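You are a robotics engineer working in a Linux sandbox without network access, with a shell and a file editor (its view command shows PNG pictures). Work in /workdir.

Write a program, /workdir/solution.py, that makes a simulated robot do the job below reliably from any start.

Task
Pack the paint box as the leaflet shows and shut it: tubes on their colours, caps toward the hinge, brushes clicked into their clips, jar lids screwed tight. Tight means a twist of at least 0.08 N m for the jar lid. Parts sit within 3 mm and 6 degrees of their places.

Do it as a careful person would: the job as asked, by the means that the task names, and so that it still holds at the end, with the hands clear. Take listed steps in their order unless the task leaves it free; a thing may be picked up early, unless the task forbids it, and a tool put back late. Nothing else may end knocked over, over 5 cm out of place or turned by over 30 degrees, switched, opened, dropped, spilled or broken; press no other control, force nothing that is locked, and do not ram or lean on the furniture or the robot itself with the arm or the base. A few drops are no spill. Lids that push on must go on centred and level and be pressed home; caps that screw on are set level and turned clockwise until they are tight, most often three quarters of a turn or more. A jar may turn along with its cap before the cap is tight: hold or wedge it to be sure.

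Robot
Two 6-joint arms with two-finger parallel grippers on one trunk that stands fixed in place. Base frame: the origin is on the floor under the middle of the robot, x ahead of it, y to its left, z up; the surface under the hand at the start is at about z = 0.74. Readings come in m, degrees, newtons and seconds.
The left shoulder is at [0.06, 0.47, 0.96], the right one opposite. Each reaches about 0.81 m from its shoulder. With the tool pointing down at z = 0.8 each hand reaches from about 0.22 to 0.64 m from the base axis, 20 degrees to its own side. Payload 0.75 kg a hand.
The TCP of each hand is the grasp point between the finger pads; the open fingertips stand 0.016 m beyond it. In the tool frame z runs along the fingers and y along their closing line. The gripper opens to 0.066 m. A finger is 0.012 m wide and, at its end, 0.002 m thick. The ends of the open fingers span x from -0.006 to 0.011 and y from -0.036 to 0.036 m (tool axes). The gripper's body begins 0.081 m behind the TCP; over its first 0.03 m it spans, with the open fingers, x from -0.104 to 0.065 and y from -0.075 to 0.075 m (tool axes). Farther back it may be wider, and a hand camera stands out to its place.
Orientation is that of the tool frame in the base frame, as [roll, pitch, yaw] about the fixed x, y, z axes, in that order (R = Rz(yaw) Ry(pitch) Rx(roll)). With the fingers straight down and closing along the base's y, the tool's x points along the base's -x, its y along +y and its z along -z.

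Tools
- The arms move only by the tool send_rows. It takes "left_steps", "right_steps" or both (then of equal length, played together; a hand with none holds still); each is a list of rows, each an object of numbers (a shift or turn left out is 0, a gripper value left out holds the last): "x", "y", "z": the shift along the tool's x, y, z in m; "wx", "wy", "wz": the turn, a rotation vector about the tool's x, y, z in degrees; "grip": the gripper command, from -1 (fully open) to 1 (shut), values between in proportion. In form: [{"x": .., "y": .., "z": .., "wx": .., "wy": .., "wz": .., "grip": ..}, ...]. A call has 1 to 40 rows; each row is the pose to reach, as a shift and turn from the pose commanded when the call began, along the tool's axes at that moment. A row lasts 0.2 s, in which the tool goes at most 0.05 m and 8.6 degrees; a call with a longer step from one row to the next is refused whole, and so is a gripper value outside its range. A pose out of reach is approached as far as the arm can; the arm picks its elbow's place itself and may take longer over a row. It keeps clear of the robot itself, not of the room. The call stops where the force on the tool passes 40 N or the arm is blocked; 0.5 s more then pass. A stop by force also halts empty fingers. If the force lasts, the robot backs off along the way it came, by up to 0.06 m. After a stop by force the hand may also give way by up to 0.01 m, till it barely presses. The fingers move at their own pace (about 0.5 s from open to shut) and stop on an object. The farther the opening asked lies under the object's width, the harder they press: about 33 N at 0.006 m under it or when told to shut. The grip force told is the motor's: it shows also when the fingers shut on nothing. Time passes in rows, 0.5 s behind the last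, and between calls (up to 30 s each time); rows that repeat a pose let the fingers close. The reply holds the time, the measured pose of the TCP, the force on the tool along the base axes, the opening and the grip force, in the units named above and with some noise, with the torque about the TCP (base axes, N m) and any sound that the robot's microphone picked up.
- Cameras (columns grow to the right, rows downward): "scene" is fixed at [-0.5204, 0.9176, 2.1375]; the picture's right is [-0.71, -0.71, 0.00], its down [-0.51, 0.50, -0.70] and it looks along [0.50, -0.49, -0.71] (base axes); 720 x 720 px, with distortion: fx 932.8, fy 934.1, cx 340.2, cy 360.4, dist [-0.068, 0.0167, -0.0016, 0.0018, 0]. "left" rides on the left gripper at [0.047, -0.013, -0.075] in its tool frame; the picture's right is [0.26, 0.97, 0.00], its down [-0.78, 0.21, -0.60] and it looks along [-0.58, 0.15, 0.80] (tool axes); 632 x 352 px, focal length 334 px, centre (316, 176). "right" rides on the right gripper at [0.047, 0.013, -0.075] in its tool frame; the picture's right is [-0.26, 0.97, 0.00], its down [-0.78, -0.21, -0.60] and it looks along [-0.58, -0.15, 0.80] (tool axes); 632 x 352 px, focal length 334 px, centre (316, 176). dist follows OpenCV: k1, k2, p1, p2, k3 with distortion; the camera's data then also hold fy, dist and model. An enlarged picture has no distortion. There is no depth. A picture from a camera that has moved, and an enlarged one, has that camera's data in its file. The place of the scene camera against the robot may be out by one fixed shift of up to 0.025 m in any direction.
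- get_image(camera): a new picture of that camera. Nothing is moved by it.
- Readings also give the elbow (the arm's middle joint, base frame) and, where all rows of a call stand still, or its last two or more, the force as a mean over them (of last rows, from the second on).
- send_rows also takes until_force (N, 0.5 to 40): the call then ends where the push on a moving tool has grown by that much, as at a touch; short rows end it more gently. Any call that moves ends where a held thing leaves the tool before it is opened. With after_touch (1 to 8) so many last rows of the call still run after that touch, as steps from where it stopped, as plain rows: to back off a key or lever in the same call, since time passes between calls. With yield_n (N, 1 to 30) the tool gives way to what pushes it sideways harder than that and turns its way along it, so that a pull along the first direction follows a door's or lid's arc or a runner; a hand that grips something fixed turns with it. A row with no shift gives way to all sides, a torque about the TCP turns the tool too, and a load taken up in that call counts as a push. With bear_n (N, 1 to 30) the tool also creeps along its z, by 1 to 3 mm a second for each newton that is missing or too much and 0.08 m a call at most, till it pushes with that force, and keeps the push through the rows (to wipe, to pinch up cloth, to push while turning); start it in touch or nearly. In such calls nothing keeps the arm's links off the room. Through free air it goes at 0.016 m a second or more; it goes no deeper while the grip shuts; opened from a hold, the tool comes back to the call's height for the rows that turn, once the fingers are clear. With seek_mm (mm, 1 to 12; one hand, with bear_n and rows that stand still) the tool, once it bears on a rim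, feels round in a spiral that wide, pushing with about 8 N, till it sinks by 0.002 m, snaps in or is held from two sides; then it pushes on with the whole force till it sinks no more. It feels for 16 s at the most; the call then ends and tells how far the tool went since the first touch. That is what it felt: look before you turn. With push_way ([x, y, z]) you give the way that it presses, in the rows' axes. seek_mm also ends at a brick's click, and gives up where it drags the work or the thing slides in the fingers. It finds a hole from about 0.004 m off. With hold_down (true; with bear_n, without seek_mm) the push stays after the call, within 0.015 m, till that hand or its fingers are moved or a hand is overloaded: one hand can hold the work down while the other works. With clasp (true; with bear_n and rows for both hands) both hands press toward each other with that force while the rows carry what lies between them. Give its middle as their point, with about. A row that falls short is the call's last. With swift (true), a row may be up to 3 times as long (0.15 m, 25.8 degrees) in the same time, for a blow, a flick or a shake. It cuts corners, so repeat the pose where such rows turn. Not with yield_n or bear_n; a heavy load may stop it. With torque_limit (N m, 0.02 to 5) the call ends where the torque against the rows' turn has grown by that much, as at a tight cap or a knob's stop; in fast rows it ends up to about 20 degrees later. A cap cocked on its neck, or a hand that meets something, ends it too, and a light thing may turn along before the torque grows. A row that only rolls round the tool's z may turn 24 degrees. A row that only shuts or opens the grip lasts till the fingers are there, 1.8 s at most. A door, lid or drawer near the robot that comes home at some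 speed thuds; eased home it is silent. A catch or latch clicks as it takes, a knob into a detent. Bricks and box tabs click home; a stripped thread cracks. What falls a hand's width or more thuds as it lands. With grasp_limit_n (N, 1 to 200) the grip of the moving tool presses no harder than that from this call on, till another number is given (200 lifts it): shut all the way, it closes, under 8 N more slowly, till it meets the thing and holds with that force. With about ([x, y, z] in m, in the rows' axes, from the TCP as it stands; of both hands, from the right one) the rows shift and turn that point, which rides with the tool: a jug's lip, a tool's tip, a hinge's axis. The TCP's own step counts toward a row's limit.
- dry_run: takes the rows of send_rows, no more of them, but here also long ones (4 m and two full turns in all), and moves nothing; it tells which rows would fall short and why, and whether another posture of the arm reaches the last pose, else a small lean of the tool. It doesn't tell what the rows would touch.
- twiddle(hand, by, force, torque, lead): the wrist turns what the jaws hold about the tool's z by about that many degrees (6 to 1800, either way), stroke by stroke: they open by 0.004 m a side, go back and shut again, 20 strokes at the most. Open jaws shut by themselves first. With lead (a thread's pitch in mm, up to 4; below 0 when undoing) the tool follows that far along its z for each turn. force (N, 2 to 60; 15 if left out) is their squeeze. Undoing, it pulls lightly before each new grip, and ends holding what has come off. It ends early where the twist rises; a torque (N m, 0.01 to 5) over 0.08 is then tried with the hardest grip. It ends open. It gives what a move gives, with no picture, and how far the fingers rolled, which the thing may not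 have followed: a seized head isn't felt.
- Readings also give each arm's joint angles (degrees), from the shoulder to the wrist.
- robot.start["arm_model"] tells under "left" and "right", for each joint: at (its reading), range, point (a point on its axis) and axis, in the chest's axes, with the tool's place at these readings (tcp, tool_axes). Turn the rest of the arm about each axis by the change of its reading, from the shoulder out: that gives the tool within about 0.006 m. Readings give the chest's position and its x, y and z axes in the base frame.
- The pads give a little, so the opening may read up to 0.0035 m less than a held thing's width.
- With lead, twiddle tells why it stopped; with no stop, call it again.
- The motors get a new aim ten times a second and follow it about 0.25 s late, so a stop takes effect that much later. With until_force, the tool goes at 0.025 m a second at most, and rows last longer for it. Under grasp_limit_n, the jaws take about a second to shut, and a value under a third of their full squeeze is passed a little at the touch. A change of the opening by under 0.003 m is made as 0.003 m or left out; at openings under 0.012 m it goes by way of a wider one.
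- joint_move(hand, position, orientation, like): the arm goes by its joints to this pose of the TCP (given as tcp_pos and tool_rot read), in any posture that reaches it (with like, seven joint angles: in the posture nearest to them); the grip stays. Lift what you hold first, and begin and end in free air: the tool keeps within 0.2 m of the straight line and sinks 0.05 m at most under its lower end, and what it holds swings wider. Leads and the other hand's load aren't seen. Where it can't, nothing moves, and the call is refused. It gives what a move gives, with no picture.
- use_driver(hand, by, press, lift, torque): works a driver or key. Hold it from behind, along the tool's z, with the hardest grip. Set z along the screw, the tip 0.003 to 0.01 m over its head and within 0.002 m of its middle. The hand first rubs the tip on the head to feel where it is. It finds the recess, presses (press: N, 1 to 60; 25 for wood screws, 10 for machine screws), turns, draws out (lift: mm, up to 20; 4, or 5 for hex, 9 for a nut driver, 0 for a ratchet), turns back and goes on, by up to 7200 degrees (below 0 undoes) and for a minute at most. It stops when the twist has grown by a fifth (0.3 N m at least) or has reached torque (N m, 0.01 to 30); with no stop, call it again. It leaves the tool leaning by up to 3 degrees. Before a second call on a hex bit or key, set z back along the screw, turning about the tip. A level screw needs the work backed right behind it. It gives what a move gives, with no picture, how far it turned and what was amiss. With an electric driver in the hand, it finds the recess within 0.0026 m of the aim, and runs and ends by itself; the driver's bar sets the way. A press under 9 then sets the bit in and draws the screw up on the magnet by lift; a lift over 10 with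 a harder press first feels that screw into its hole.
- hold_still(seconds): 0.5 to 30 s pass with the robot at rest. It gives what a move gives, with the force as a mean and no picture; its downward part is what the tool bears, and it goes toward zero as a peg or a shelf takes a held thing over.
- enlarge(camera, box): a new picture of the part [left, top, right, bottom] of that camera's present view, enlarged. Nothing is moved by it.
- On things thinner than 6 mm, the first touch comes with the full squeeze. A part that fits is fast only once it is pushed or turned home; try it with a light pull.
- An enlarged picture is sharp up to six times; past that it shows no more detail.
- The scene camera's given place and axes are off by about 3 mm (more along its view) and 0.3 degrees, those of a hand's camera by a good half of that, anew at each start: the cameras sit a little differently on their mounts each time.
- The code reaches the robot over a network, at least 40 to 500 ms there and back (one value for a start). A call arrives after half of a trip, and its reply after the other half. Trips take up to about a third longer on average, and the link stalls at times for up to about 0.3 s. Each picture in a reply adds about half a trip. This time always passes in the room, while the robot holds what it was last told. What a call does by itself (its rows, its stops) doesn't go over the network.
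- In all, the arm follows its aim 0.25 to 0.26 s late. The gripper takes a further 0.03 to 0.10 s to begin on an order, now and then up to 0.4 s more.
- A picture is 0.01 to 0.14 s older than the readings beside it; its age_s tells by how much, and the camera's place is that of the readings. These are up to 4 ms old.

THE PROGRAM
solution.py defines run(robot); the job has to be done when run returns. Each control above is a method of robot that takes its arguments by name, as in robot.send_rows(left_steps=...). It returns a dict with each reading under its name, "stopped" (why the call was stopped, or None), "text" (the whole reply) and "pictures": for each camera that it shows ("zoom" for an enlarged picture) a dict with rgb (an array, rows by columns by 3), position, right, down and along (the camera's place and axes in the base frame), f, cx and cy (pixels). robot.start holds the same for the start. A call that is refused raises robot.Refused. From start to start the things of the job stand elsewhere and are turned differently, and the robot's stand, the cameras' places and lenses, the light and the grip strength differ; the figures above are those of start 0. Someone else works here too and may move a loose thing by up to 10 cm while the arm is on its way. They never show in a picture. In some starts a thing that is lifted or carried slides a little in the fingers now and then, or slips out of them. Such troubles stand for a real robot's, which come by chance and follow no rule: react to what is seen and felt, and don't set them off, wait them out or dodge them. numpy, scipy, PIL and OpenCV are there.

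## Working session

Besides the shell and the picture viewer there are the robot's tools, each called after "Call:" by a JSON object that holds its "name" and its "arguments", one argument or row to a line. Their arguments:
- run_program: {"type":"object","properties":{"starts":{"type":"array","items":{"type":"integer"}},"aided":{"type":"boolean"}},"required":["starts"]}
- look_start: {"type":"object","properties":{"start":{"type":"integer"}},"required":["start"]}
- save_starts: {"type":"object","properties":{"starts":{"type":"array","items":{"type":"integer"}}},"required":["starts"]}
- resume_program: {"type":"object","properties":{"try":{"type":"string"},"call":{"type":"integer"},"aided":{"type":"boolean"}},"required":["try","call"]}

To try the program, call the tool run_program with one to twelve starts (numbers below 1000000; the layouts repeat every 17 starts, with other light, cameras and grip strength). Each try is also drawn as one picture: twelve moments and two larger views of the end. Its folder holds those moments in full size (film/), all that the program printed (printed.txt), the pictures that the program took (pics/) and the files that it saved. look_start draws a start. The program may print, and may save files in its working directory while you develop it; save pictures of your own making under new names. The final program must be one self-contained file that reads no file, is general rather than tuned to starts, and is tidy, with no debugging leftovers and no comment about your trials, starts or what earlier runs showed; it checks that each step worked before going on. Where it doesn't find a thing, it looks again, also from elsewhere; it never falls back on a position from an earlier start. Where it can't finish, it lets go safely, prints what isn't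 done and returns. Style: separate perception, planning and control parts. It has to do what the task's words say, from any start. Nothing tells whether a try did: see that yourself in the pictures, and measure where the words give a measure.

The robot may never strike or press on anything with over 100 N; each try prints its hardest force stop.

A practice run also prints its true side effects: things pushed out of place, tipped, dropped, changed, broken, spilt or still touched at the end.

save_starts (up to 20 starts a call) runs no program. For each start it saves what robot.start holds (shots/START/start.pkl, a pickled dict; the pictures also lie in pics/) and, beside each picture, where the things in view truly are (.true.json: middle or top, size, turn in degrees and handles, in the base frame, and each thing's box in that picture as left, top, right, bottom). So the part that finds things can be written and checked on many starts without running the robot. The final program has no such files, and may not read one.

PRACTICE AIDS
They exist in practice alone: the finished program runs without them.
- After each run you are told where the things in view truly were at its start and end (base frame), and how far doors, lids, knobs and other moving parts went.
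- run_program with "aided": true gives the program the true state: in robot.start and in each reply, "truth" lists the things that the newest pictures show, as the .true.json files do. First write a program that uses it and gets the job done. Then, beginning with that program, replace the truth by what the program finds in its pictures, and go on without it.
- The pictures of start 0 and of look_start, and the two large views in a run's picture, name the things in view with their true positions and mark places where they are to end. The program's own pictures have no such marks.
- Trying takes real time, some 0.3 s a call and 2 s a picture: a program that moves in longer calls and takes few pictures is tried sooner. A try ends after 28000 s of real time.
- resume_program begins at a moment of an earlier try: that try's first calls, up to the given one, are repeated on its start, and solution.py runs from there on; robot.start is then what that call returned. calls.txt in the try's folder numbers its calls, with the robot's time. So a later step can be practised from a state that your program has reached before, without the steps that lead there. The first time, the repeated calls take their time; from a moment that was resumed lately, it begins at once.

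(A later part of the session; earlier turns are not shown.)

```bash
cd /workdir; wc -l src/*.py; cat src/60_job.py | sed -n 1,420p
```

```text
   187 src/00_geometry.py
   212 src/10_shapes.py
   288 src/20_vision.py
   151 src/25_things.py
   592 src/30_world.py
   136 src/40_plan.py
   506 src/45_ways.py
   258 src/50_control.py
   683 src/60_job.py
  3013 total

# ======================================================================================
# The job
# ======================================================================================

PARKING = ((30, -22, 112, 0, 90, 0), (45, -22, 112, 0, 90, 0), (15, 15, 68, 0, 97, 0), (0, 15, 68, 0, 97, 0))
TWIST, PATIENCE = 0.15, 7200.0
SKIPS = (0, 0, 1, 0, 2, 4, 0, 7, 1, 12, 3, 20)
NUDGES = ((0, 0),) * 3 + ((1, 0), (-1, 0), (0, 0.9), (0, -0.9), (0, 0), (1.8, 0), (-1.8, 0), (0, 1.6), (0, -1.6))


class Worker:
    """Getting about and looking round."""

    def __init__(self, robot):
        self.link, self.world = Link(robot), World()
        self.calibration = self.world.calibration
        self.eyes = Eyes(self.link, self.world)
        self.arms = {side: Arm(self.link, side, self.calibration) for side in SIDES}
        self.parked = {side: self.choose_parking(side) for side in SIDES}
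        self.setbacks = collections.Counter()

    def choose_parking(self, side):
        """The joints at which an arm waits: the first of the choices, unless another hides much less."""
        choices = np.array(PARKING, float) * (OUTWARD[side], 1, 1, 1, 1, 1)
        hidden = [self.eyes.share_hidden(side, joints) for joints in choices]
        return choices[np.argmin(hidden + np.array([0, 0.05, 0.15, 0.18]))]

    def way_to(self, arm, tool, opening):
        """The read joints that an arm has to go through on a free way to a true pose."""
        side, hand = arm.side, hand_balls(max(arm.opening, opening or 0))
        if arm.load is not None:
            hand = with_load(hand, arm.load, arm.held)
        way = route(side, joints_at(side, arm.tool), joints_at(side, tool), hand, solids_of(self.world, arm.load))
        return [self.calibration.joints(side, tool_at(side, joints)) for joints in way]

    def travel(self, arm, tool, opening=None):
        """Takes an arm by a free way to a true pose, with the other arm out of the way.
        A way that the robot's own body cuts short is taken up once more from where it has ended."""
        other = self.arms[SIDES[arm.side == "left"]]
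        if other.joints[0] * OUTWARD[other.side] < -8 and abs(tool[1, 3]) < 400:
            self.park(other)
        for _ in range(2):
            if not arm.knows_aim:
                arm.set_aim()
            way = self.way_to(arm, tool, opening)
            with contextlib.suppress(OutOfReach):
                arm.follow(way, opening if arm.load is None else None)
                if arm.is_astray():
                    arm.lag = Lag()
                    arm.set_aim()
                return
        raise OutOfReach("the robot's body is in the way")

    def park(self, *arms):
        for arm in arms or self.arms.values():
            if np.abs(arm.joints - self.parked[arm.side]).max() > 6:
                self.travel(arm, tool_at(arm.side, self.parked[arm.side]))

    def find_box(self, side=None):
        """Checks the box's place; if it doesn't show, once more with the arms parked, and then by the hands."""
        for step in (lambda: self.eyes.find_box(side), lambda: self.park() or self.eyes.find_box()):
            with contextlib.suppress(Trouble):
                return step()
        self.calibration.loosen_box(45, 12)
        self.fix_box()

    def look_at(self, points, distance, sides=SIDES, used=None):
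        """A view of the points by the hand that sees them best, from elsewhere than the views used so far."""
        used = {side: [] for side in SIDES} if used is None else used
        solids = solids_of(self.world)
        options = [(*viewpoint(side, self.eyes.masks[side], points, distance, self.arms[side].joints, self.world,
                               solids, used[side]), side) for side in sides]
        tool, _, side = max(options, key=lambda option: option[1])
        if tool is None:
            raise Trouble("no hand can look there")
        used[side].append(joints_at(side, tool))
        with contextlib.suppress(OutOfReach):
            self.travel(self.arms[side], tool, WIDE)
        return self.eyes.hand_view(side)

    def box_points(self):
        return apply(self.world.box.pose, grid((-140, -70, 0, 70, 140), (-100, -50, 0, 50, 100), (20,)))

    def first_sight(self):
        """Finds the box with the fixed camera, or else from high up with those of the hands."""
        with contextlib.suppress(Trouble):
            self.eyes.find_box()
            return
        points, used = apply(TABLE_MIDDLE, grid((-90, 0, 90), (-120, 0, 120), (60,))), {side: [] for side in SIDES}
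        for side in SIDES * 3:
            self.eyes.calibrate_mount(side)
            if self.eyes.seek_box(self.look_at(points, 440, [side], used)):
                return
        raise Trouble("the box is not to be seen")

    def get_ready(self):
        """Lifts the hands clear, finds the box, and calibrates each hand on its fingers and on the box."""
        for arm in self.arms.values():
            arm.set_aim()
            raised, parked = arm.joints - (0, 18, 0, 0, 0, 0), self.parked[arm.side]
            arm.follow([raised, np.r_[raised[0], parked[1:5] - (0, 8, 0, 0), raised[5]], parked], WIDE)
        self.first_sight()
        for side in SIDES:
            used, sights, mounted = {side: []}, 0, self.eyes.calibrate_mount(side)
            for distance in (380, 340, 300, 360, 260, 320, 380):
                view = self.look_at(self.box_points(), distance, [side], used)
                if not mounted:
                    mounted = self.eyes.calibrate_mount(side)
                    continue
                if self.eyes.see_box(view):
                    sights += 1
                    self.eyes.see_bare_table(view)
                if sights == 4:
                    break
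            if sights < 2:
                raise Trouble(f"the {side} hand doesn't find the box")
            self.park(self.arms[side])
            self.find_box()

    def survey(self, wanted, views=8):
        """Looks over the table with the fixed camera, then with the hands at what is least seen,
        till the wanted things are found and little is unseen."""
        world, used = self.world, {side: [] for side in SIDES}
        world.unseen = world.on_table(CELLS).astype(float)
        for thing in world.known():
            world.put(thing, thing.pose, thing.doubt)
        self.park()
        for y in (290, -290):
            self.eyes.take_stock(self.eyes.scene_view((480, y), 330))
        for _ in range(views):
            world.unseen[footprint_distance(BOX, world.box.pose, CELLS) < 0] = 0
            need = ndimage.gaussian_filter(world.unseen, 60 / CELL, mode="constant")
            if need.max() < 0.3 and all(thing.doubt < 15 for thing in wanted):
                return
            side = min(SIDES, key=lambda s: self.arms[s].joints[0] * OUTWARD[s])
            near = need * np.where(CELLS[..., 1] * OUTWARD[side] > 0, 1.6, 1)
            middle = CELLS[np.unravel_index(near.argmax(), need.shape)]
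            apart = norm(CELLS - middle)
            cells = CELLS[(apart < 190) & (world.unseen >= 0.25 * world.unseen[apart < 90].max())]
            world.unseen[apart < 90] *= 0.4
            points = at_level(cells[::len(cells) // 60 + 1], TABLE)
            self.eyes.take_stock(self.look_at(points, 380, [SIDES[int(middle[1] < 0)]], used))

    def locate(self, thing):
        """Makes sure of a thing's place: by looks at where it was, then into the box, then all over the table."""
        world, eyes, used = self.world, self.eyes, {side: [] for side in SIDES}
        looks = ((1, 250), (2.5, 360), (None, 300), (0, 0), (None, 280), (1, 280), (1.5, 320))
        for (spread, distance), least in zip(looks, np.linspace(1.5, FAIR, len(looks))):
            spot = thing.last if thing.pose is None else thing.pose
            if thing.doubt < (15 if thing.in_box is None else 8):
                return
            if spread == 0:
                self.survey([thing])
            elif spot is not None:
                in_box = spread is None and thing.pose is None
                points = self.box_points() if in_box else spot[:3, 3] + (spread or 1) * grid(*[(-50, 0, 50)] * 2, (0,))
                view = self.look_at(points, distance, used=used)
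                box_shows = eyes.see_box(view)
                if thing.pose is None or not eyes.see(view, thing):
                    world.put(thing, None)
                    if not eyes.seek(view, thing) and box_shows:
                        eyes.seek_in_box(view, thing, least)
        if thing.pose is None:
            raise Trouble(f"the {thing} is not to be found")

    def look_round(self, thing):
        """Looks at the table near a thing where it isn't known to be bare, and tells whether more of it is now."""
        world, used, before = self.world, {side: [] for side in SIDES}, self.world.clutter.sum()
        for distance in (380, 300):
            cells = CELLS[world.clutter & (norm(CELLS - thing.pose[:2, 3]) < 230)]
            if len(cells):
                with contextlib.suppress(Trouble):
                    points = at_level(cells[::len(cells) // 60 + 1], TABLE)
                    self.eyes.see_bare_table(self.look_at(points, distance, used=used))
        return world.clutter.sum() < before

    def hover(self, arm, tool, opening=None):
        """Takes an arm to a pose given in the box's frame, and follows if the box is moved meanwhile."""
        for _ in range(3):
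            self.travel(arm, self.world.box.pose @ tool, opening)
            before = self.world.box.pose
            if not self.eyes.find_box(arm.side):
                return
            if not is_near(before, self.world.box.pose, 12, 4):
                break
        raise Trouble("the box has been moved")

    def fix_box(self):
        """Takes a good look at the box after it has been moved."""
        used = {side: [] for side in SIDES}
        if not any(self.eyes.see_box(self.look_at(self.box_points(), far, used=used)) for far in (320, 360, 280)):
            raise Trouble("no hand finds the box")


class Handler(Worker):
    """Taking things, putting them down, and moving the box."""

    def first_within_reach(self, ways, frame, skip):
        """The first of the ways (to goals in that frame), after so many, that the arm can get to."""
        ways = reversed(list(itertools.islice(ways, skip + 1))) if skip else ways
        for way in itertools.islice(ways, 16):
            arm, tool = self.arms[way.side], way.thing.pose @ way.grasp.tool
            ends = (tool, frame @ way.goal @ way.grasp.tool)
            if all(arm.can_reach(end, with_margin=skip % 2 == 0) for end in ends):
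                with contextlib.suppress(Trouble):
                    self.way_to(arm, backed(tool, BACK), way.grasp.opening)
                    return way
        return None

    def come_in(self, arm, thing, grasp, frame_of=lambda world, thing: thing.pose):
        """Brings the open fingers round a thing, by two looks."""
        planned = thing.pose
        self.travel(arm, backed(frame_of(self.world, thing) @ grasp.tool, BACK), grasp.opening)
        for back in (28, 0):
            view = self.eyes.hand_view(arm.side)
            if thing.in_box is not None:
                self.eyes.see_box(view)
            if not (self.eyes.see(view, thing) or back == 0 and self.eyes.still_shows(view, thing)):
                self.world.put(thing, None)
                raise Trouble(f"the {thing} is not where it was")
            if not is_near(planned, thing.pose, 15, 12):
                thing.doubt = max(thing.doubt, 15 * (gap(planned, thing.pose)[0] > 15))
                raise Trouble(f"the {thing} lies otherwise than planned")
            arm.settle(backed(frame_of(self.world, thing) @ grasp.tool, back), within=1.2)

    def take(self, way):
        """Grips a thing and lifts it."""
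        arm, thing, grasp, manner = self.arms[way.side], way.thing, way.grasp, MANNERS[way.thing.kind]
        self.come_in(arm, thing, grasp)
        arm.load, arm.held, arm.width, arm.origin = thing, inverse(grasp.tool), grasp.width, thing.pose
        self.world.put_in_hand(thing, thing.pose)
        arm.grip(0, manner.force)
        off = apply(inverse(arm.tool) @ thing.pose, manner.point) - apply(arm.held, manner.point)
        arm.held = shifted(arm.held, off * (1, 0, 1))
        if not arm.holds:
            arm.load = None
            self.world.put(thing, arm.origin, 15)
            raise Trouble(f"the hand has missed the {thing}")
        arm.move(shifted(arm.tool, Z * LIFT), step=14)
        if not arm.holds:
            raise Trouble(f"the {thing} has left the hand")

    def look_past_load(self, arm, at_box=True):
        """Checks how the thing sits in the fingers, and gives the box's pose as this hand sees it."""
        if not arm.holds:
            raise Trouble(f"the {arm.load} has left the hand")
        self.world.put_in_hand(arm.load, arm.tool @ arm.held)
        view = self.eyes.hand_view(arm.side)
        box = view.box if at_box and self.eyes.see_box(view) else self.world.box.pose
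        held = self.eyes.see_held(view, arm.load, arm.held)
        if held is not None:
            arm.held = held
        return box

    def let_go(self, arm):
        """Opens a little and gives the thing that was held."""
        thing, frame = arm.load, arm.tool @ arm.held
        arm.release(MANNERS[thing.kind].parting)
        arm.load = None
        self.world.put(thing, frame, 7)
        return thing

    def draw_back(self, arm, thing):
        """Takes the hand clear and looks where the thing has come to lie."""
        arm.move(backed(arm.tool, 22), step=8)
        arm.move(backed(arm.tool, BACK - 22), opening=min(WIDE, arm.opening + 24))
        view = self.eyes.hand_view(arm.side)
        if thing.in_box is not None:
            self.eyes.see_box(view)
        if not self.eyes.see(view, thing):
            thing.doubt = 15

    def set_down(self, arm, goal):
        self.travel(arm, shifted(goal @ inverse(arm.held), Z * HOVER))
        self.look_past_load(arm, at_box=False)
        tool = goal @ inverse(arm.held)
        arm.move(shifted(tool, Z * 10))
        arm.move(tool, step=5, free=False)
        self.draw_back(arm, self.let_go(arm))

    def set_aside(self, thing, box_poses, skip=0):
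        """Moves a thing to a free spot, and tells whether there was a way to do so."""
        way = self.first_within_reach(ways_aside(self.world, thing, box_poses), np.eye(4), skip)
        if way is None and self.look_round(thing):
            way = self.first_within_reach(ways_aside(self.world, thing, box_poses), np.eye(4), skip)
        if way is not None:
            goal = shifted(way.goal, Z * 4 * is_cocked(thing))
            self.take(way)
            self.set_down(self.arms[way.side], goal)
        return way is not None

    def bring_box(self, skip=0):
        """Clears the box's way and draws it, hold by hold, to where both hands can work in it. If it covers a part
        there, it is drawn off that part first. A loose part that no hand can take is pushed along by the box."""
        world, covered, back = self.world, None, []
        for _ in range(24):
            if is_handy(world):
                covered, back = covered_part(world), [world.box.pose]
                if covered is None:
                    return
            elif covered and (covered.pose is None or self.set_aside(covered, [world.box.pose] + back, skip)):
                covered, back = None, []
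            self.locate_lost()
            way, path, in_way = plan_drag(world, covered, self.setbacks)
            for part in in_way:
                self.locate(part)
                if self.set_aside(part, path + back, skip):
                    break
            else:
                self.setbacks[way.side, way.grasp] += 1
                self.drag(way)
                self.setbacks[way.side, way.grasp] -= 1
                self.fix_box()
                for part in world.known(world.rest):
                    if part.in_box is None and distance_from_box(part, way.goal) < 12:
                        part.doubt = 30
        raise Trouble("the box doesn't come to hand")

    def locate_lost(self):
        """Looks for the parts that have gone from their known places, so that the box doesn't run over them."""
        for part in self.world.parts:
            if part.pose is None and part.last is not None:
                try:
                    self.locate(part)
                except Trouble:
                    part.last = None

    def drag(self, way):
        """Draws the box along by one hold, lifting a little where a foot is over the table's edge or the tips sink.
        It ends early where the hold slips or the box swings toward the forearm."""
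        arm, grasp, world = self.arms[way.side], way.grasp, self.world
        self.travel(arm, backed(world.box.pose @ grasp.tool, BACK), grasp.opening)
        for back in (28, 0):
            if self.eyes.find_box(arm.side):
                return
            self.eyes.see_box(self.eyes.hand_view(arm.side))
            arm.settle(backed(world.box.pose @ grasp.tool, back), within=1.2)
        arm.grip(0, 200)
        if abs(arm.opening - grasp.width) > 5:
            raise Trouble("the hand has missed the box")
        tips, rooms = apply(grasp.tool, PAD), []
        for goal in way.goal + way.goal[-1:] * 3:
            slip = inverse(world.box.pose) @ arm.tool @ inverse(grasp.tool)
            spot, twist = apply(slip, tips), yaw_of(slip)
            lift = 9 * (footing(world, world.box.pose) < 0) + np.clip(tips[2] - spot[2], 0, 4)
            tool = goal @ level_pose(*spot[:2], tips[2] + lift, twist) @ pose(-tips) @ grasp.tool
            arrived = goal is way.goal[-1] and is_near(world.box.pose, goal, 6, 2.5)
            slipped = abs(twist) > 36 or norm(spot - tips) > 18
            rooms.append(solids_of(world).clearance(arm_balls(arm.side, joints_at(arm.side, arm.tool)), 99.0))
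            if arrived or slipped or 2 * rooms[-1] - rooms[-2:][0] < 5 or joint_room(joints_at(arm.side, tool)) < 0:
                break
            stopped = arm.move(tool, step=14, free=False, expect_stop=True)["stopped"]
            guess = arm.tool @ inverse(tool) @ goal
            self.eyes.find_box(arm.side, levelled(guess, TABLE))
            if stopped:
                break
        slip = inverse(world.box.pose) @ arm.tool @ inverse(grasp.tool)
        tool = world.box.pose @ pose((*(apply(slip, tips) - tips)[:2], 0)) @ grasp.tool
        arm.move(tool, step=10, free=False)
        arm.grip(grasp.opening)
        arm.move(backed(arm.tool, BACK), step=14)
        self.find_box(arm.side)

    def withdraw(self, arm):
        """Takes a hand out from among the things, along its axis or upward, whichever the joints allow."""
        if arm.load is None:
            arm.grip(min(WIDE, arm.opening + 8))
        tools = [backed(arm.tool, LIFT), shifted(arm.tool, Z * 40)][arm.load is not None:]
        tools = [tool for tool in tools if joint_room(joints_at(arm.side, tool)) > -3]
        if tools:
            arm.move(tools[0], step=10, free=False)
        else:
            arm.follow([np.clip(arm.joints - (0, 6, 0, 0, 0, 0), JOINT_LOW, JOINT_HIGH)], step=15, free=False)

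    def recover(self):
        """After trouble: draws the hands back, and puts down what they still hold."""
        for arm in self.arms.values():
            if arm.load is not None and not arm.holds:
                self.world.put_in_hand(arm.load, arm.tool @ arm.held)
                self.world.put(arm.load, None)
                arm.load = None
            if solids_of(self.world, arm.load).clearance(arm_balls(arm.side, arm.joints, hand_balls(arm.opening))) < 25:
                self.withdraw(arm)
            arm.set_aim()
        if self.world.box.pose is not None:
            self.find_box()
        for arm in self.arms.values():
            if arm.load is not None:
                self.set_down(arm, self.place_for_load(arm))

    def leave_load(self, arm):
        """Lowers the held thing on to whatever lies under it, and lets go."""
        height = apply(arm.tool @ arm.held, arm.load.shape.corners)[:, 2].min() - TABLE
        arm.move(shifted(arm.tool, -Z * height), step=10, free=False, expect_stop=True, until_force=12)
        self.draw_back(arm, self.let_go(arm))

    def place_for_load(self, arm):
        """Where the held thing came from, if that was outside the box and is still free; else a free spot."""
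        world, thing = self.world, arm.load
        if footprint_distance(OPEN_BOX, world.box.pose, apply(arm.origin, thing.shape.corners)[:, :2]).min() > 5:
            return arm.origin
        grasp = Grasp(inverse(arm.held), arm.width, arm.width, 0)
        way = next(ways_aside(world, thing, [world.box.pose], [(arm.side, grasp)]), None)
        return free_poses(world, thing, [arm.side], [world.box.pose])[0] if way is None else way.goal


class Packer(Handler):
    """The steps of the leaflet."""

    def attempt(self, step, *arguments, tries=6):
        """Repeats a step, with a recovery after each trouble, till it tells that it has worked."""
        for count in range(tries):
            if self.link.readings["time"] > PATIENCE:
                break
            try:
                if any(arm.load for arm in self.arms.values()):
                    self.recover()
                if step(*arguments, count):
                    return True
```

```bash
cd /workdir; sed -n 420,683p src/60_job.py
```

```text
                    return True
            except Exception as trouble:
                print(f"Trying anew: {trouble}.")
                for _ in range(3):
                        self.recover()
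                        break
        return False

    def pack(self, thing, _):
        """Takes a thing to its seat, by way of a better spot on the table if no grasp suits both ends."""
        skip, thing.tries = SKIPS[thing.tries % len(SKIPS)], thing.tries + 1
        self.bring_box(skip)
        self.locate(thing)
        if thing.kind == "brush" or not in_seat(thing):
            ways = () if is_cocked(thing) else ways_to_seat(self.world, thing)
            if comes_right_by_pressing(thing) and thing.tries % 3:
                self.flatten(thing)
            elif way := self.first_within_reach(ways, self.world.box.pose, skip):
                self.take(way)
                self.insert(self.arms[way.side], way.goal)
            elif self.set_aside(thing, [self.world.box.pose], skip):
                return False
            elif in_slot(thing):
                self.flatten(thing)
            else:
                raise Trouble(f"there is no way to move the {thing}")
        if thing.kind != "brush":
            thing.packed = in_seat(thing) or not self.unseated([thing], 2)
        return thing.packed

    def insert(self, arm, seat):
        """Lines the held thing up over its seat by looks, lowers it in, and lets go. A brush has to click.
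        Between tries a lid is lifted only so far that its jar, if it comes along, stays in the pocket."""
        thing, manner, clicked = arm.load, MANNERS[arm.load.kind], Listener(self.link, "snap")
        lower = self.tip_in if thing.kind in POCKETED else self.lower
        if thing.kind == "lid":
            lower = functools.partial(self.press_on, heights=[])
        self.hover(arm, shifted(seat @ inverse(arm.held), Z * HOVER))
        for count, nudge in enumerate(NUDGES):
            for height in (manner.entry + 7, manner.entry)[count > 0:]:
                tool = self.look_past_load(arm) @ seat @ inverse(arm.held)
                tool = shifted(tool, tool[:3, :2] @ nudge * (1, 1, 0))
                arm.settle(shifted(tool, Z * height))
            if lower(arm, tool):
                break
            self.calibration.loosen_box(1, 0.3)
            arm.move(shifted(tool, Z * (manner.entry + 7 * (thing.kind != "lid"))), step=8)
        else:
            raise Trouble(f"the {thing} doesn't go in")
        self.let_go(arm)
        try:
            self.draw_back(arm, thing)
            if thing.kind == "brush" and not clicked() and in_seat(thing):
                self.click_in(thing, clicked)
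        finally:
            thing.packed = thing.kind == "brush" and clicked()

    def lower(self, arm, tool):
        """Whether the held tube or brush goes down into its seat."""
        tool = shifted(tool, Z * drop_height(arm.load, tool, arm.width))
        arm.move(tool, step=4, free=False)
        if arm.height_over(tool) > 2.9:
            return False
        if arm.load.kind == "tube":
            arm.settle(tool, within=1.1, tries=2)
        return True

    def tip_in(self, arm, tool):
        """Whether the held tin or jar goes into its pocket, one corner first."""
        above, dipped, led, deeper, righted = plan_tipping(self.world, arm.side, arm.load, arm.held, tool)
        arm.settle(above, within=1.2)
        arm.settle(dipped, within=1.2, tries=2)
        arm.move(led, step=3, free=False)
        arm.move(deeper, step=3, free=False)
        if arm.height_over(deeper) > 3.3:
            arm.move(above, step=4, free=False)
            return False
        arm.move(righted, tool, step=3, free=False)
        if arm.height_over(tool) > 3.5:
            raise Trouble(f"the {arm.load} has turned in the fingers")
        return True

    def press_on(self, arm, tool, heights):
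        """Whether the held lid sinks over its jar's neck under a light push: to the start of the thread, or well
        below where the rim has stopped it before. The more often it has stopped low, the likelier it is on already."""
        arm.move(shifted(tool, -Z * 3), step=4, free=False)
        heights.append(arm.height_over(tool))
        is_on = heights[-1] < max(0.07 * len(heights) - 0.42, min(max(heights), 4) - 2.0)
        if is_on:
            arm.lean(0)
        return is_on

    def poise(self, point, yaws, *skipped):
        """Brings shut fingertips close over a point of the box; gives the arm and the pose in which they touch it."""
        joints = {side: arm.joints for side, arm in self.arms.items()}
        side, tool = plan_touch(self.world, point, yaws, joints, *skipped)
        arm = self.arms[side]
        if self.world.cover:
            self.hover(arm, backed(tool, 40), 0)
            self.eyes.see_box(self.eyes.hand_view(side))
        else:
            self.travel(arm, self.world.box.pose @ backed(tool, 40), 0)
        tool = self.world.box.pose @ tool
        arm.settle(shifted(tool, Z * 12), within=1.2)
        return arm, tool

    def click_in(self, brush, clicked):
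        """Presses a brush that lies in its clips, with the fingertips across it so that they can't slide off."""
        arm, tool = self.poise(brush.seat[:3, 3] + Z * BRUSH_RADIUS[brush.colour], (90, 270), brush)
        arm.move(shifted(tool, -Z * 1.5), step=4, free=False)
        arm.press((6, 12, 18, 24), lambda: clicked() or not is_near(arm.tool, tool, 7, 8))
        arm.move(shifted(arm.tool, Z * 12), step=6, free=False, expect_stop=True)
        self.draw_back(arm, brush)

    def flatten(self, tube):
        """Rights a tube that lies tilted in its slot. Its flat end is tipped to the floor, which rolls it level
        and slides it toward its cap; then its round end is pressed, since the cap may have caught on the rail."""
        flat_end, round_end = (*apply(tube.in_box, -28 * Y)[:2], FLOOR + 7.5), apply(tube.seat, (0, 27, 9))
        arm, tool = self.poise(flat_end, (0, 180), tube)
        second = shifted(tool, self.world.box.pose[:3, :3] @ (round_end - flat_end))
        arm.move(tool, step=2, free=False)
        arm.move(shifted(tool, Z * 26), step=4, free=False)
        arm.settle(shifted(second, Z * 14), within=1.2)
        arm.move(second, step=2, free=False)
        arm.press((3, 6), lambda: arm.height_over(second) < 0.5)
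        is_level = arm.height_over(second) < 3.5
        self.world.put(tube, self.world.box.pose @ tube.seat, 7)
        self.draw_back(arm, tube)
        if not is_level:
            self.world.put(tube, levelled(tube.pose) @ TIPPED, 7)
            raise Trouble(f"the {tube} is wedged in its slot")

    def unseated(self, parts, looks):
        """Those of the parts that aren't seen in their seats in so many good looks; their poses are in doubt then."""
        used = {side: [] for side in SIDES}
        for _ in range(looks):
            if parts:
                points = [apply(self.world.box.pose @ part.seat, part.shape.half * grid((-1, 1), (-1, 1), (1,)))
                          for part in parts]
                view = self.look_at(np.concatenate(points), 200 if len(parts) == 1 else 250, used=used)
                if self.eyes.see_box(view):
                    parts = [part for part in parts if not self.eyes.finds_seated(view, part)]
        for part in parts:
            part.packed, part.tight, part.doubt = False, False, 15
        return parts

    def screw(self, lid, count):
        """Turns a lid on its jar, stroke by stroke, till it is down and takes the twist."""
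        if count and self.unseated([lid], 3) and not self.pack(lid, count):
            return False
        for _ in range(6):
            side, grasp = plan_screwing(self.world, lid)
            arm = self.arms[side]
            self.come_in(arm, lid, grasp, over_jar)
            if not in_seat(lid):
                raise Trouble("the lid is cocked")
            force, stride = (9, 80) if lid.strokes < 2 else (13, 26)
            arm.grip(0, force)
            if abs(arm.opening - grasp.width) > 4:
                raise Trouble("the hand has missed the lid")
            first_spin, lid.strokes = arm.joints[5], lid.strokes + 1
            resisted = arm.twist(LAST_SPIN, TWIST, stride)
            sunk = Z * THREAD_PITCH * (first_spin - arm.joints[5]) / 360
            self.world.put(lid, shifted(over_jar(self.world, lid), sunk), 5)
            arm.release(9)
            arm.move(backed(arm.tool, 45), step=10, free=False)
            arm.set_aim()
            if resisted:
                view = self.eyes.hand_view(side)
                lid.tight = self.eyes.see_box(view) and self.eyes.is_down(view, lid)
                if lid.tight:
                    break
        return lid.tight

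    def inspect(self, _):
        """Looks into the box once more; what isn't seen in its seat counts as not packed."""
        world = self.world
        self.find_box()
        open_jars = [jar for jar, lid in zip(world.jars, world.lids) if not lid.packed]
        self.unseated([part for part in world.tubes + [world.tin] + open_jars + world.lids if part.packed], 4)
        return True

    def shut(self, _):
        """Eases the box's lid down by its edge and presses it home."""
        if self.is_open():
            self.bring_box()
            self.fix_box()
            self.ease_down(*plan_shutting(self.world))
            if self.is_open():
                return False
        self.find_box()
        arm, tool = self.poise((0, -88, 61), range(0, 360, 45), *self.world.parts)
        arm.move(tool, step=8, free=False)
        arm.press((8, 16, 25), Listener(self.link, "click"))
        is_flush = abs(arm.height_over(tool)) < 6
        arm.move(backed(tool, BACK), free=False)
        return not self.is_open() and is_flush

    def is_open(self):
        self.park()
        if not self.eyes.see_cover(self.eyes.scene_view(self.world.box.pose[:3, 3], 300)):
            self.world.cover = COVER_OPEN
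            if not self.eyes.see_cover(self.look_at(self.box_points(), 340)):
                raise Trouble("the box's lid is not to be seen")
        return self.world.cover > 0

    def ease_down(self, side, choice):
        arm, tools = self.arms[side], shutting_tools(np.eye(4), *choice)
        self.hover(arm, tools[0], SHUTTING[0][2])
        for tool, (angle, _, opening, _) in zip(tools[1:], SHUTTING[1:]):
            arm.move(self.world.box.pose @ tool, opening=opening, step=14, free=angle == COVER_OPEN)

    def do_job(self):
        """Goes through the leaflet, and gives the list of what is left undone."""
        world = self.world
        if not self.attempt(self.begin, tries=3):
            return ["the box was not found, so nothing is packed"]
        for _ in range(3):
            for group in (world.tubes, world.brushes, [world.tin] + world.jars, world.lids):
                for part in group * 3:
                    if not part.packed:
                        self.attempt(self.pack, part, tries=4)
                    if part.kind == "lid" and part.packed and not part.tight:
                        self.attempt(self.screw, part, tries=3)
            self.attempt(self.inspect, tries=2)
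            undone = [f"the {part} is not in its place" for part in world.parts if not part.packed]
            undone += ["a jar lid is not tight" for lid in world.lids if not lid.tight]
            if not undone:
                return [] if self.attempt(self.shut, tries=4) else ["the box is not shut"]
        return undone + ["the box is not shut"]

    def begin(self, _):
        self.get_ready()
        self.survey(self.world.parts)
        return True

    def stand_down(self):
        """Lets go of what the hands still hold and takes them clear."""
        if any(arm.load for arm in self.arms.values()):
            with contextlib.suppress(Trouble):
                self.recover()
        for arm in self.arms.values():
            with contextlib.suppress(Trouble):
                if arm.load is not None:
                    self.leave_load(arm)
                self.park(arm)


class Listener:
    """Tells whether a sound has come since it began to listen."""

    def __init__(self, link, word):
        self.sounds, self.first, self.word = link.sounds, len(link.sounds), word

    def __call__(self):
        return any(self.word in sound for sound in self.sounds[self.first:])


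def run(robot):
    packer = Packer(robot)
    undone = packer.do_job()
    packer.stand_down()
    print("Not done: " + "; ".join(undone) + "." if undone else "The paint box is packed and shut.")
```

```bash
cd /workdir; cat src/50_control.py
```

```text
# ======================================================================================
# Control
# ======================================================================================


class Link:
    """The calls to the robot and its latest readings, in millimetres."""

    def __init__(self, robot):
        self.robot, self.start, self.readings = robot, robot.start, robot.start
        self.sounds = []

    def call(self, name, **arguments):
        try:
            reply = getattr(self.robot, name)(**arguments)
        except self.robot.Refused as refusal:
            raise Trouble(f"{name} was refused: {refusal}") from refusal
        if "left_tcp_pos" in reply:
            self.readings = reply
        self.sounds += [line for line in reply["text"].splitlines() if line.startswith("heard")]
        return reply

    def picture(self, camera):
        return self.call("get_image", camera=camera)["pictures"][camera]

    def enlarged(self, camera, box):
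        return self.call("enlarge", camera=camera, box=[int(edge) for edge in box])["pictures"]["zoom"]

    def read_tool(self, side):
        angles = Rotation.from_euler("xyz", self.readings[f"{side}_tool_rot"], degrees=True)
        return pose(1000 * np.array(self.readings[f"{side}_tcp_pos"]), angles.as_matrix())

    def joints(self, side):
        return joints_at(side, self.read_tool(side))

    def opening(self, side):
        return 1000 * self.readings[f"{side}_grip_width"]


class Lag:
    """How far each joint comes to rest short of its aim, by gravity and friction; refined with every free move."""

    def __init__(self):
        self.sense = np.ones(6)
        self.factors = np.array([[0, 0.18, 0, 0], [-1.1, 1.05, -0.35, 0.12], [-0.15, 0.35, 0.1, 0.1],
                                 [0, 0.15, 0, 0], [0, 0.22, 0.1, 0], [0, 0.2, 0, 0]])
        self.spread = np.array([np.diag(np.square([0.3, 0.12, 0.1, 0.05]))] * 6)

    def terms(self, joints):
        upper, fore, hand = np.radians(np.cumsum(joints[[1, 2, 4]]))
        upper, fore, hand = 0.6 * math.cos(upper) + 3 * math.sin(upper), 3 * math.sin(fore), 2 * math.sin(hand)
        load = np.array([0, upper + 0.55 * fore + 0.2 * hand - 3.3, fore + 0.4 * hand - 2.3, 0, hand, 0])
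        return np.c_[np.ones(6), self.sense, load, load * self.sense]

    def at(self, joints):
        return (self.terms(joints) * self.factors).sum(1)

    def by_gravity(self, joints):
        return (self.terms(joints) * self.factors)[:, ::2].sum(1)

    def learn(self, joints, lag, which):
        for k, terms in zip(np.flatnonzero(which), self.terms(joints)[which]):
            spread = self.spread[k]
            spread[0, 0] += 0.04 ** 2
            gain = spread @ terms / (terms @ spread @ terms + 0.17 ** 2)
            self.factors[k] += gain * (lag[k] - terms @ self.factors[k])
            self.spread[k] = spread - np.outer(gain, terms @ spread)


class Arm:
    """Moves one arm to true poses. Its aim is the pose last commanded, as the robot reads poses."""
    STIFFNESS = np.array([0.75, 4.6, 3.96, 0.175, 0.65, 0.18])
    NOTICEABLE = np.array([0.04, 0.06, 0.08, 0.12, 0.1, 0.15])

    def __init__(self, link, side, calibration):
        self.link, self.side, self.calibration = link, side, calibration
        self.lag, self.aim, self.knows_aim = Lag(), link.read_tool(side), False
        self.load = self.held = self.origin = None
        self.width = 0.0

    @property
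    def joints(self):
        return self.link.joints(self.side)

    @property
    def tool(self):
        return self.calibration.tool(self.side, self.joints)

    @property
    def opening(self):
        return self.link.opening(self.side)

    @property
    def holds(self):
        return self.load is not None and -5.5 < self.opening - self.width < 3

    def height_over(self, tool):
        return (apply(self.tool, PAD) - apply(tool, PAD))[2]

    def rows_to(self, aims, unwound=False):
        """The rows for these aims; unwound, their turns go on past half a turn instead of leaping back."""
        rows, last = [], np.zeros(3)
        for aim in aims:
            shift, vector = six_of(inverse(self.aim) @ aim).reshape(2, 3)
            last = min((vector, vector - 360 * unwound * unit(vector)), key=lambda each: norm(each - last))
            rows.append(dict(zip(("x", "y", "z", "wx", "wy", "wz"), map(float, (*shift / 1000, *last)))))
        return rows

    def send(self, aims, opening=None, expect_stop=False, **options):
        """Sends aims as rows. After a stop or a pose out of reach, the aim is only roughly the measured pose."""
        for first in range(0, len(aims), 40):
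            rows = self.rows_to(aims[first:first + 40])
            if opening is not None:
                rows = [dict(row, grip=float(np.clip(1 - 2 * opening / WIDE, -1, 1))) for row in rows]
            reply = self.link.call("send_rows", **{f"{self.side}_steps": rows}, **options)
            self.aim = aims[first + len(rows) - 1]
            if reply["stopped"] or "out of reach" in reply["text"]:
                self.aim, self.knows_aim = self.link.read_tool(self.side), False
                if not reply["stopped"]:
                    raise OutOfReach("a pose was out of reach")
                if not expect_stop:
                    raise Trouble(reply["stopped"])
                break
        return reply

    def set_aim(self):
        """Commands the present pose outright, in free air, so that the aim is known again."""
        self.aim, self.knows_aim = tool_at(self.side, self.joints + self.lag.factors[:, 0]), True
        try:
            self.link.call("joint_move", hand=self.side, position=list(self.aim[:3, 3] / 1000),
                           orientation=list(Rotation.from_matrix(self.aim[:3, :3]).as_euler("xyz", degrees=True)))
        except Trouble:
            self.aim, self.knows_aim = tool_at(self.side, self.joints + self.lag.at(self.joints)), False

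    def aims_between(self, first, last, step):
        """Aims along a straight line in the joints, close enough together for one row each."""
        count = max(1, math.ceil(np.abs((last - first) / (3.2, 3.2, 4, 7.5, 7.5, 7.5)).max()))
        while True:
            aims = [tool_at(self.side, joints) for joints in np.linspace(first, last, count + 1)]
            excess = (np.array(list(map(gap, aims, aims[1:]))) / (step, 8.2)).max()
            if excess <= 1:
                return aims[1:]
            count = max(count + 1, int(count * excess))

    def follow(self, path, opening=None, step=38, free=True, **options):
        """Goes through read joints, aiming beyond each by the lag expected there."""
        joints, aim, aims, run = self.joints, joints_at(self.side, self.aim), [], np.zeros(6)
        for target in path:
            moving = np.abs(target - joints) > self.NOTICEABLE
            sense = np.where(moving, np.sign(target - joints), self.lag.sense)
            run = np.where(sense == self.lag.sense, run, 0) + np.abs(target - joints) * moving
            self.lag.sense = sense
            joints = np.where(moving, target, joints)
            last, aim = aim, np.where(moving, target + self.lag.at(target), aim)
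            aims += self.aims_between(last, aim, step)
        reply = self.send(aims + aims[-1:], opening, **options)
        lag = aim - self.joints
        if free and np.abs(lag - self.lag.at(self.joints))[run > 0.1].max(initial=0) < 1.6:
            self.lag.learn(self.joints, lag, run > 0.1)
        return reply

    def is_astray(self):
        """Whether the arm, in free air, rests farther from its aim than its lag accounts for."""
        return np.abs(joints_at(self.side, self.aim) - self.joints - self.lag.at(self.joints)).max() > 1.4

    def move(self, *tools, step=20, **options):
        """Goes in straight lines through true poses."""
        path = []
        for start, end in zip((self.tool,) + tools, tools):
            far, angle = gap(start, end)
            count = max(1, math.ceil(max(1.3 * far / step, angle / 5)))
            path += [self.calibration.joints(self.side, between(start, end, k / count)) for k in range(1, count + 1)]
        if min(map(joint_room, path[len(path) // 2:])) < -6:
            raise Trouble("a pose lies outside the arm's range")
        return self.follow(path, step=max(step, 25), **options)

    def settle(self, tool, within=0.8, tries=3):
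        """Comes to rest at a true pose, in free air, by repeated small moves."""
        for _ in range(tries):
            if norm(apply(self.tool, PAD) - apply(tool, PAD)) < within and gap(self.tool, tool)[1] < 1:
                break
            self.move(tool)

    def grip(self, opening, force=None):
        return self.send([self.aim] * 2, opening, **({} if force is None else {"grasp_limit_n": force}))

    def release(self, play):
        self.grip(min(WIDE, self.opening + play))

    def sag_for(self, force):
        """The joint offsets with which the fingertips push with this force (N, base axes) on what stops them."""
        joints = self.joints
        rates = np.array([apply(tool_at(self.side, joints + 0.01 * axis), PAD) for axis in np.eye(6)])
        rates = (rates - apply(tool_at(self.side, joints), PAD)) / 1000 / math.radians(0.01)
        return rates @ force / self.STIFFNESS

    def shift_aim(self, joints, rows=3, **options):
        """Moves the aim by so much in each joint, whatever the arm does."""
        first = joints_at(self.side, self.aim)
        aims = [tool_at(self.side, q) for q in np.linspace(first, first + joints, rows + 1)[1:]]
        return self.send(aims + aims[-1:], **options)

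    def press(self, forces, done):
        """Presses down with each force in turn till done() holds, and eases off again."""
        sag, applied = self.sag_for(-Z), 0.0
        for force in forces:
            if done():
                break
            if self.shift_aim(sag * (force - applied), expect_stop=True)["stopped"]:
                return
            applied = force
        if applied:
            self.shift_aim(-sag * applied)

    def lean(self, force):
        """Aims so that the arm, its friction aside, bears down with this force where it stands."""
        aim = self.joints + self.lag.by_gravity(self.joints) + self.sag_for(-Z * force)
        self.shift_aim(aim - joints_at(self.side, self.aim), 1)

    def spin(self, angle, **options):
        """Turns the wrist alone; tells why it was stopped, if it was."""
        rows = max(2, min(8, math.ceil(abs(angle) / 3.3)), math.ceil(abs(angle) / 6.7))
        return self.shift_aim(np.eye(6)[5] * angle, rows, **options)["stopped"]

    def twist(self, last_spin, torque, stride):
        """Turns the wrist clockwise up to a joint angle, bearing down lightly; tells whether it meets that torque."""
        def resists(angle, **options):
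            stopped = self.spin(angle, expect_stop=True, **options)
            astray = np.abs(apply(self.tool, PAD * Z) - axis + 1.5 * Z).max() > 6.5 or abs(self.opening - width) > 2.5
            if astray or (stopped and "torque" not in stopped):
                raise Trouble("the fingers have lost their hold in turning")
            return bool(stopped) or -self.tool[:3, 2] @ self.link.readings[f"{self.side}_wrist_torque"] > torque

        axis, width = apply(self.tool, PAD * Z), self.opening
        self.lean(4)
        for _ in range(16):
            angle = min(stride, last_spin - self.joints[5])
            if angle < 3:
                break
            if resists(angle, torque_limit=torque):
                self.lean(4)
                holds_firm = sum([resists(3.3) for _ in range(4)][1:]) >= 2
                self.lean(4)
                if holds_firm:
                    return True
        return False

    def can_reach(self, tool, with_margin):
        """Whether the robot's own body leaves room to come in to a true pose; in doubt, the robot is asked."""
        ends = [self.calibration.joints(self.side, each) for each in (backed(tool, BACK), tool)]
        if tool[0, 3] > 305 and backed(tool, 200)[0, 3] > 275 and ends[0][2] < 122:
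            return True
        ends = [end + self.lag.by_gravity(end) + np.array([0, 1.8, 1.8, 0, 0, 0]) * with_margin for end in ends]
        above = [shifted(tool_at(self.side, joints), Z * 50) for joints in np.linspace(self.joints, ends[0], 7)[1:-1]]
        rows = self.rows_to(above + [tool_at(self.side, end) for end in ends], unwound=True)
        text = self.link.call("dry_run", **{f"{self.side}_steps": rows})["text"]
        return not ("robot's body" in text and re.search(r"short: row [\d, ]*[67]", text))
```

```bash
cd /workdir; grep -n "def in_seat" -A32 src/30_world.py; grep -n "def finds_seated" -A40 src/30_world.py; grep -n "def comes_right_by_pressing" -A16 src/*.py; grep -n "def in_slot" -A10 src/*.py; grep -n "def is_cocked" -A10 src/*.py
```

```text
200:def in_seat(thing):
201-    """Whether a thing has been seen in its seat: with room to spare at first, within bounds after many tries."""
202-    if thing.in_box is None or thing.doubt > 8:
203-        return False
204-    off = inverse(thing.seat) @ thing.in_box
205-    x, y, z = off[:3, 3]
206-    if thing.kind == "lid":
207-        return math.hypot(x, y) < 3 and z < 5
208-    distance, angle, tilt = (2.6, 4.5, 6) if thing.tries < MANY_TRIES else (3.2, 6, 181)
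209-    if thing.kind == "tube":
210-        y = np.clip(y + 0.25, *TUBE_PLAY)
211-        distance -= 0.5 * (thing.tries < 5 and not thing.packed)
212-    turned = abs(wrap(yaw_of(off), thing.period))
213-    return math.hypot(x, y) < distance and z < 3 and turned < angle and tilt_of(off) < tilt
214-
215-
216-def in_slot(thing):
217-    """Whether a thing is a tube that lies in its own slot, be it rolled to one side or tipped on to its flat end."""
218-    if thing.kind != "tube" or thing.in_box is None:
219-        return False
220-    off = inverse(thing.seat) @ thing.in_box
221-    return norm(off[:3, 3]) < 7 and abs(yaw_of(off)) < 10
222-
223-
224-def comes_right_by_pressing(thing):
225-    """Whether a thing is a tube that lies tilted in its slot and will be in the middle of it once it is level."""
226-    if not in_slot(thing):
227-        return False
228-    return 4 < tilt_of(thing.in_box) < 45 and abs((thing.in_box - thing.seat)[0, 3] - resting_roll(thing) / 9) < 2.3
229-
230-
231-def is_cocked(thing):
232-    """Whether a thing is a lid that has slid to one side on its jar's neck, where it lies tilted."""
559:    def finds_seated(self, view, part):
560-        """Whether a part is seen where it belongs; if not, its known pose stays as it was."""
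561-        before = copy.copy(part)
562-        shows = part.in_box is not None and self.share_shown(view, part, part.pose) > 0.5
563-        if shows and self.see(view, part) and in_seat(part):
564-            return True
565-        part.pose, part.in_box, part.doubt = before.pose, before.in_box, before.doubt
566-        return False
567-
568-    def is_down(self, view, lid):
569-        """Whether a lid is seen at the lower end of its jar's thread."""
570-        guess = view.box @ shifted(lid.seat, -Z * THREAD_LENGTH / 2)
571-        fit = fit_edges(view, lid.shape, guess, spread_of((0.4, 0.4, 4, 0.2, 0.2, 0.1)), self.world.bodies(lid))
572-        return fit.support > 0.6 and apply(inverse(view.box), fit.pose[:3, 3])[2] < LID_TIGHT + 1.5
573-
574-    def see_held(self, view, thing, held):
575-        """The pose of a held thing in the tool frame, None if it doesn't show. It may have slid, sunk or turned."""
576-        others = self.world.bodies(thing)
577-        axes, slack = held[:3, :3].T, np.abs(held[:3, :3].T @ (7, 0, 0)) * (1, 1, 0)
578-        if thing.period == 1:
579-            slack = (4, 4, 0)
580-        deep = 0.4 if thing.kind == "brush" else 1.5
581-        cases = [(0, (1.5, 0.5, 0.4, 0.2, 0.2, 0.7), None, 0), (0, (5, 0.5, deep, 0.2, 0.6, 0.7), slack, 0.015)]
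582-        depths = (0, 6, 11) if thing.kind in POCKETED else (0,)
583-        cases += [(sunk, (5, 0.7, 2, 0.5, 5, 2), slack, 0.1) for sunk in depths]
584-        fits = [fit_edges(view, thing.shape, view.tool @ shifted(held, Z * sunk), spread_of(sigmas, axes), others, far)
585-                for sunk, sigmas, far, _ in cases]
586-        fit = fits[np.argmax([fit.support - handicap for fit, (*_, handicap) in zip(fits, cases)])]
587-        return inverse(view.tool) @ fit.pose if fit.support > 0.55 and fit.count >= 12 else None
588-
589-
590-def camera_of(picture):
591-    axes = Rotation.from_matrix(np.c_[picture["right"], picture["down"], picture["along"]]).as_matrix()
592-    return pose(1000 * np.array(picture["position"]), axes)
src/30_world.py:224:def comes_right_by_pressing(thing):
src/30_world.py-225-    """Whether a thing is a tube that lies tilted in its slot and will be in the middle of it once it is level."""
src/30_world.py-226-    if not in_slot(thing):
src/30_world.py-227-        return False
src/30_world.py-228-    return 4 < tilt_of(thing.in_box) < 45 and abs((thing.in_box - thing.seat)[0, 3] - resting_roll(thing) / 9) < 2.3
src/30_world.py-229-
src/30_world.py-230-
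src/30_world.py-231-def is_cocked(thing):
src/30_world.py-232-    """Whether a thing is a lid that has slid to one side on its jar's neck, where it lies tilted."""
src/30_world.py-233-    if thing.kind != "lid" or thing.in_box is None:
src/30_world.py-234-        return False
src/30_world.py-235-    return 3 <= norm((thing.in_box - thing.seat)[:2, 3]) < 9 and thing.in_box[2, 3] > RIM
src/30_world.py-236-
src/30_world.py-237-
src/30_world.py-238-def over_jar(world, lid):
src/30_world.py-239-    """A lid's pose if it were level on its jar, which has a little play in its pocket."""
src/30_world.py-240-    off = np.clip(lid.in_box[:2, 3] - lid.seat[:2, 3], -0.6, 0.6)
src/30_world.py:216:def in_slot(thing):
src/30_world.py-217-    """Whether a thing is a tube that lies in its own slot, be it rolled to one side or tipped on to its flat end."""
src/30_world.py-218-    if thing.kind != "tube" or thing.in_box is None:
src/30_world.py-219-        return False
src/30_world.py-220-    off = inverse(thing.seat) @ thing.in_box
src/30_world.py-221-    return norm(off[:3, 3]) < 7 and abs(yaw_of(off)) < 10
src/30_world.py-222-
src/30_world.py-223-
src/30_world.py-224-def comes_right_by_pressing(thing):
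src/30_world.py-225-    """Whether a thing is a tube that lies tilted in its slot and will be in the middle of it once it is level."""
src/30_world.py-226-    if not in_slot(thing):
src/30_world.py:231:def is_cocked(thing):
src/30_world.py-232-    """Whether a thing is a lid that has slid to one side on its jar's neck, where it lies tilted."""
src/30_world.py-233-    if thing.kind != "lid" or thing.in_box is None:
src/30_world.py-234-        return False
src/30_world.py-235-    return 3 <= norm((thing.in_box - thing.seat)[:2, 3]) < 9 and thing.in_box[2, 3] > RIM
src/30_world.py-236-
src/30_world.py-237-
src/30_world.py-238-def over_jar(world, lid):
src/30_world.py-239-    """A lid's pose if it were level on its jar, which has a little play in its pocket."""
src/30_world.py-240-    off = np.clip(lid.in_box[:2, 3] - lid.seat[:2, 3], -0.6, 0.6)
src/30_world.py-241-    return world.box.pose @ level_pose(*(lid.seat[:2, 3] + off), lid.in_box[2, 3], yaw_of(lid.in_box))
```

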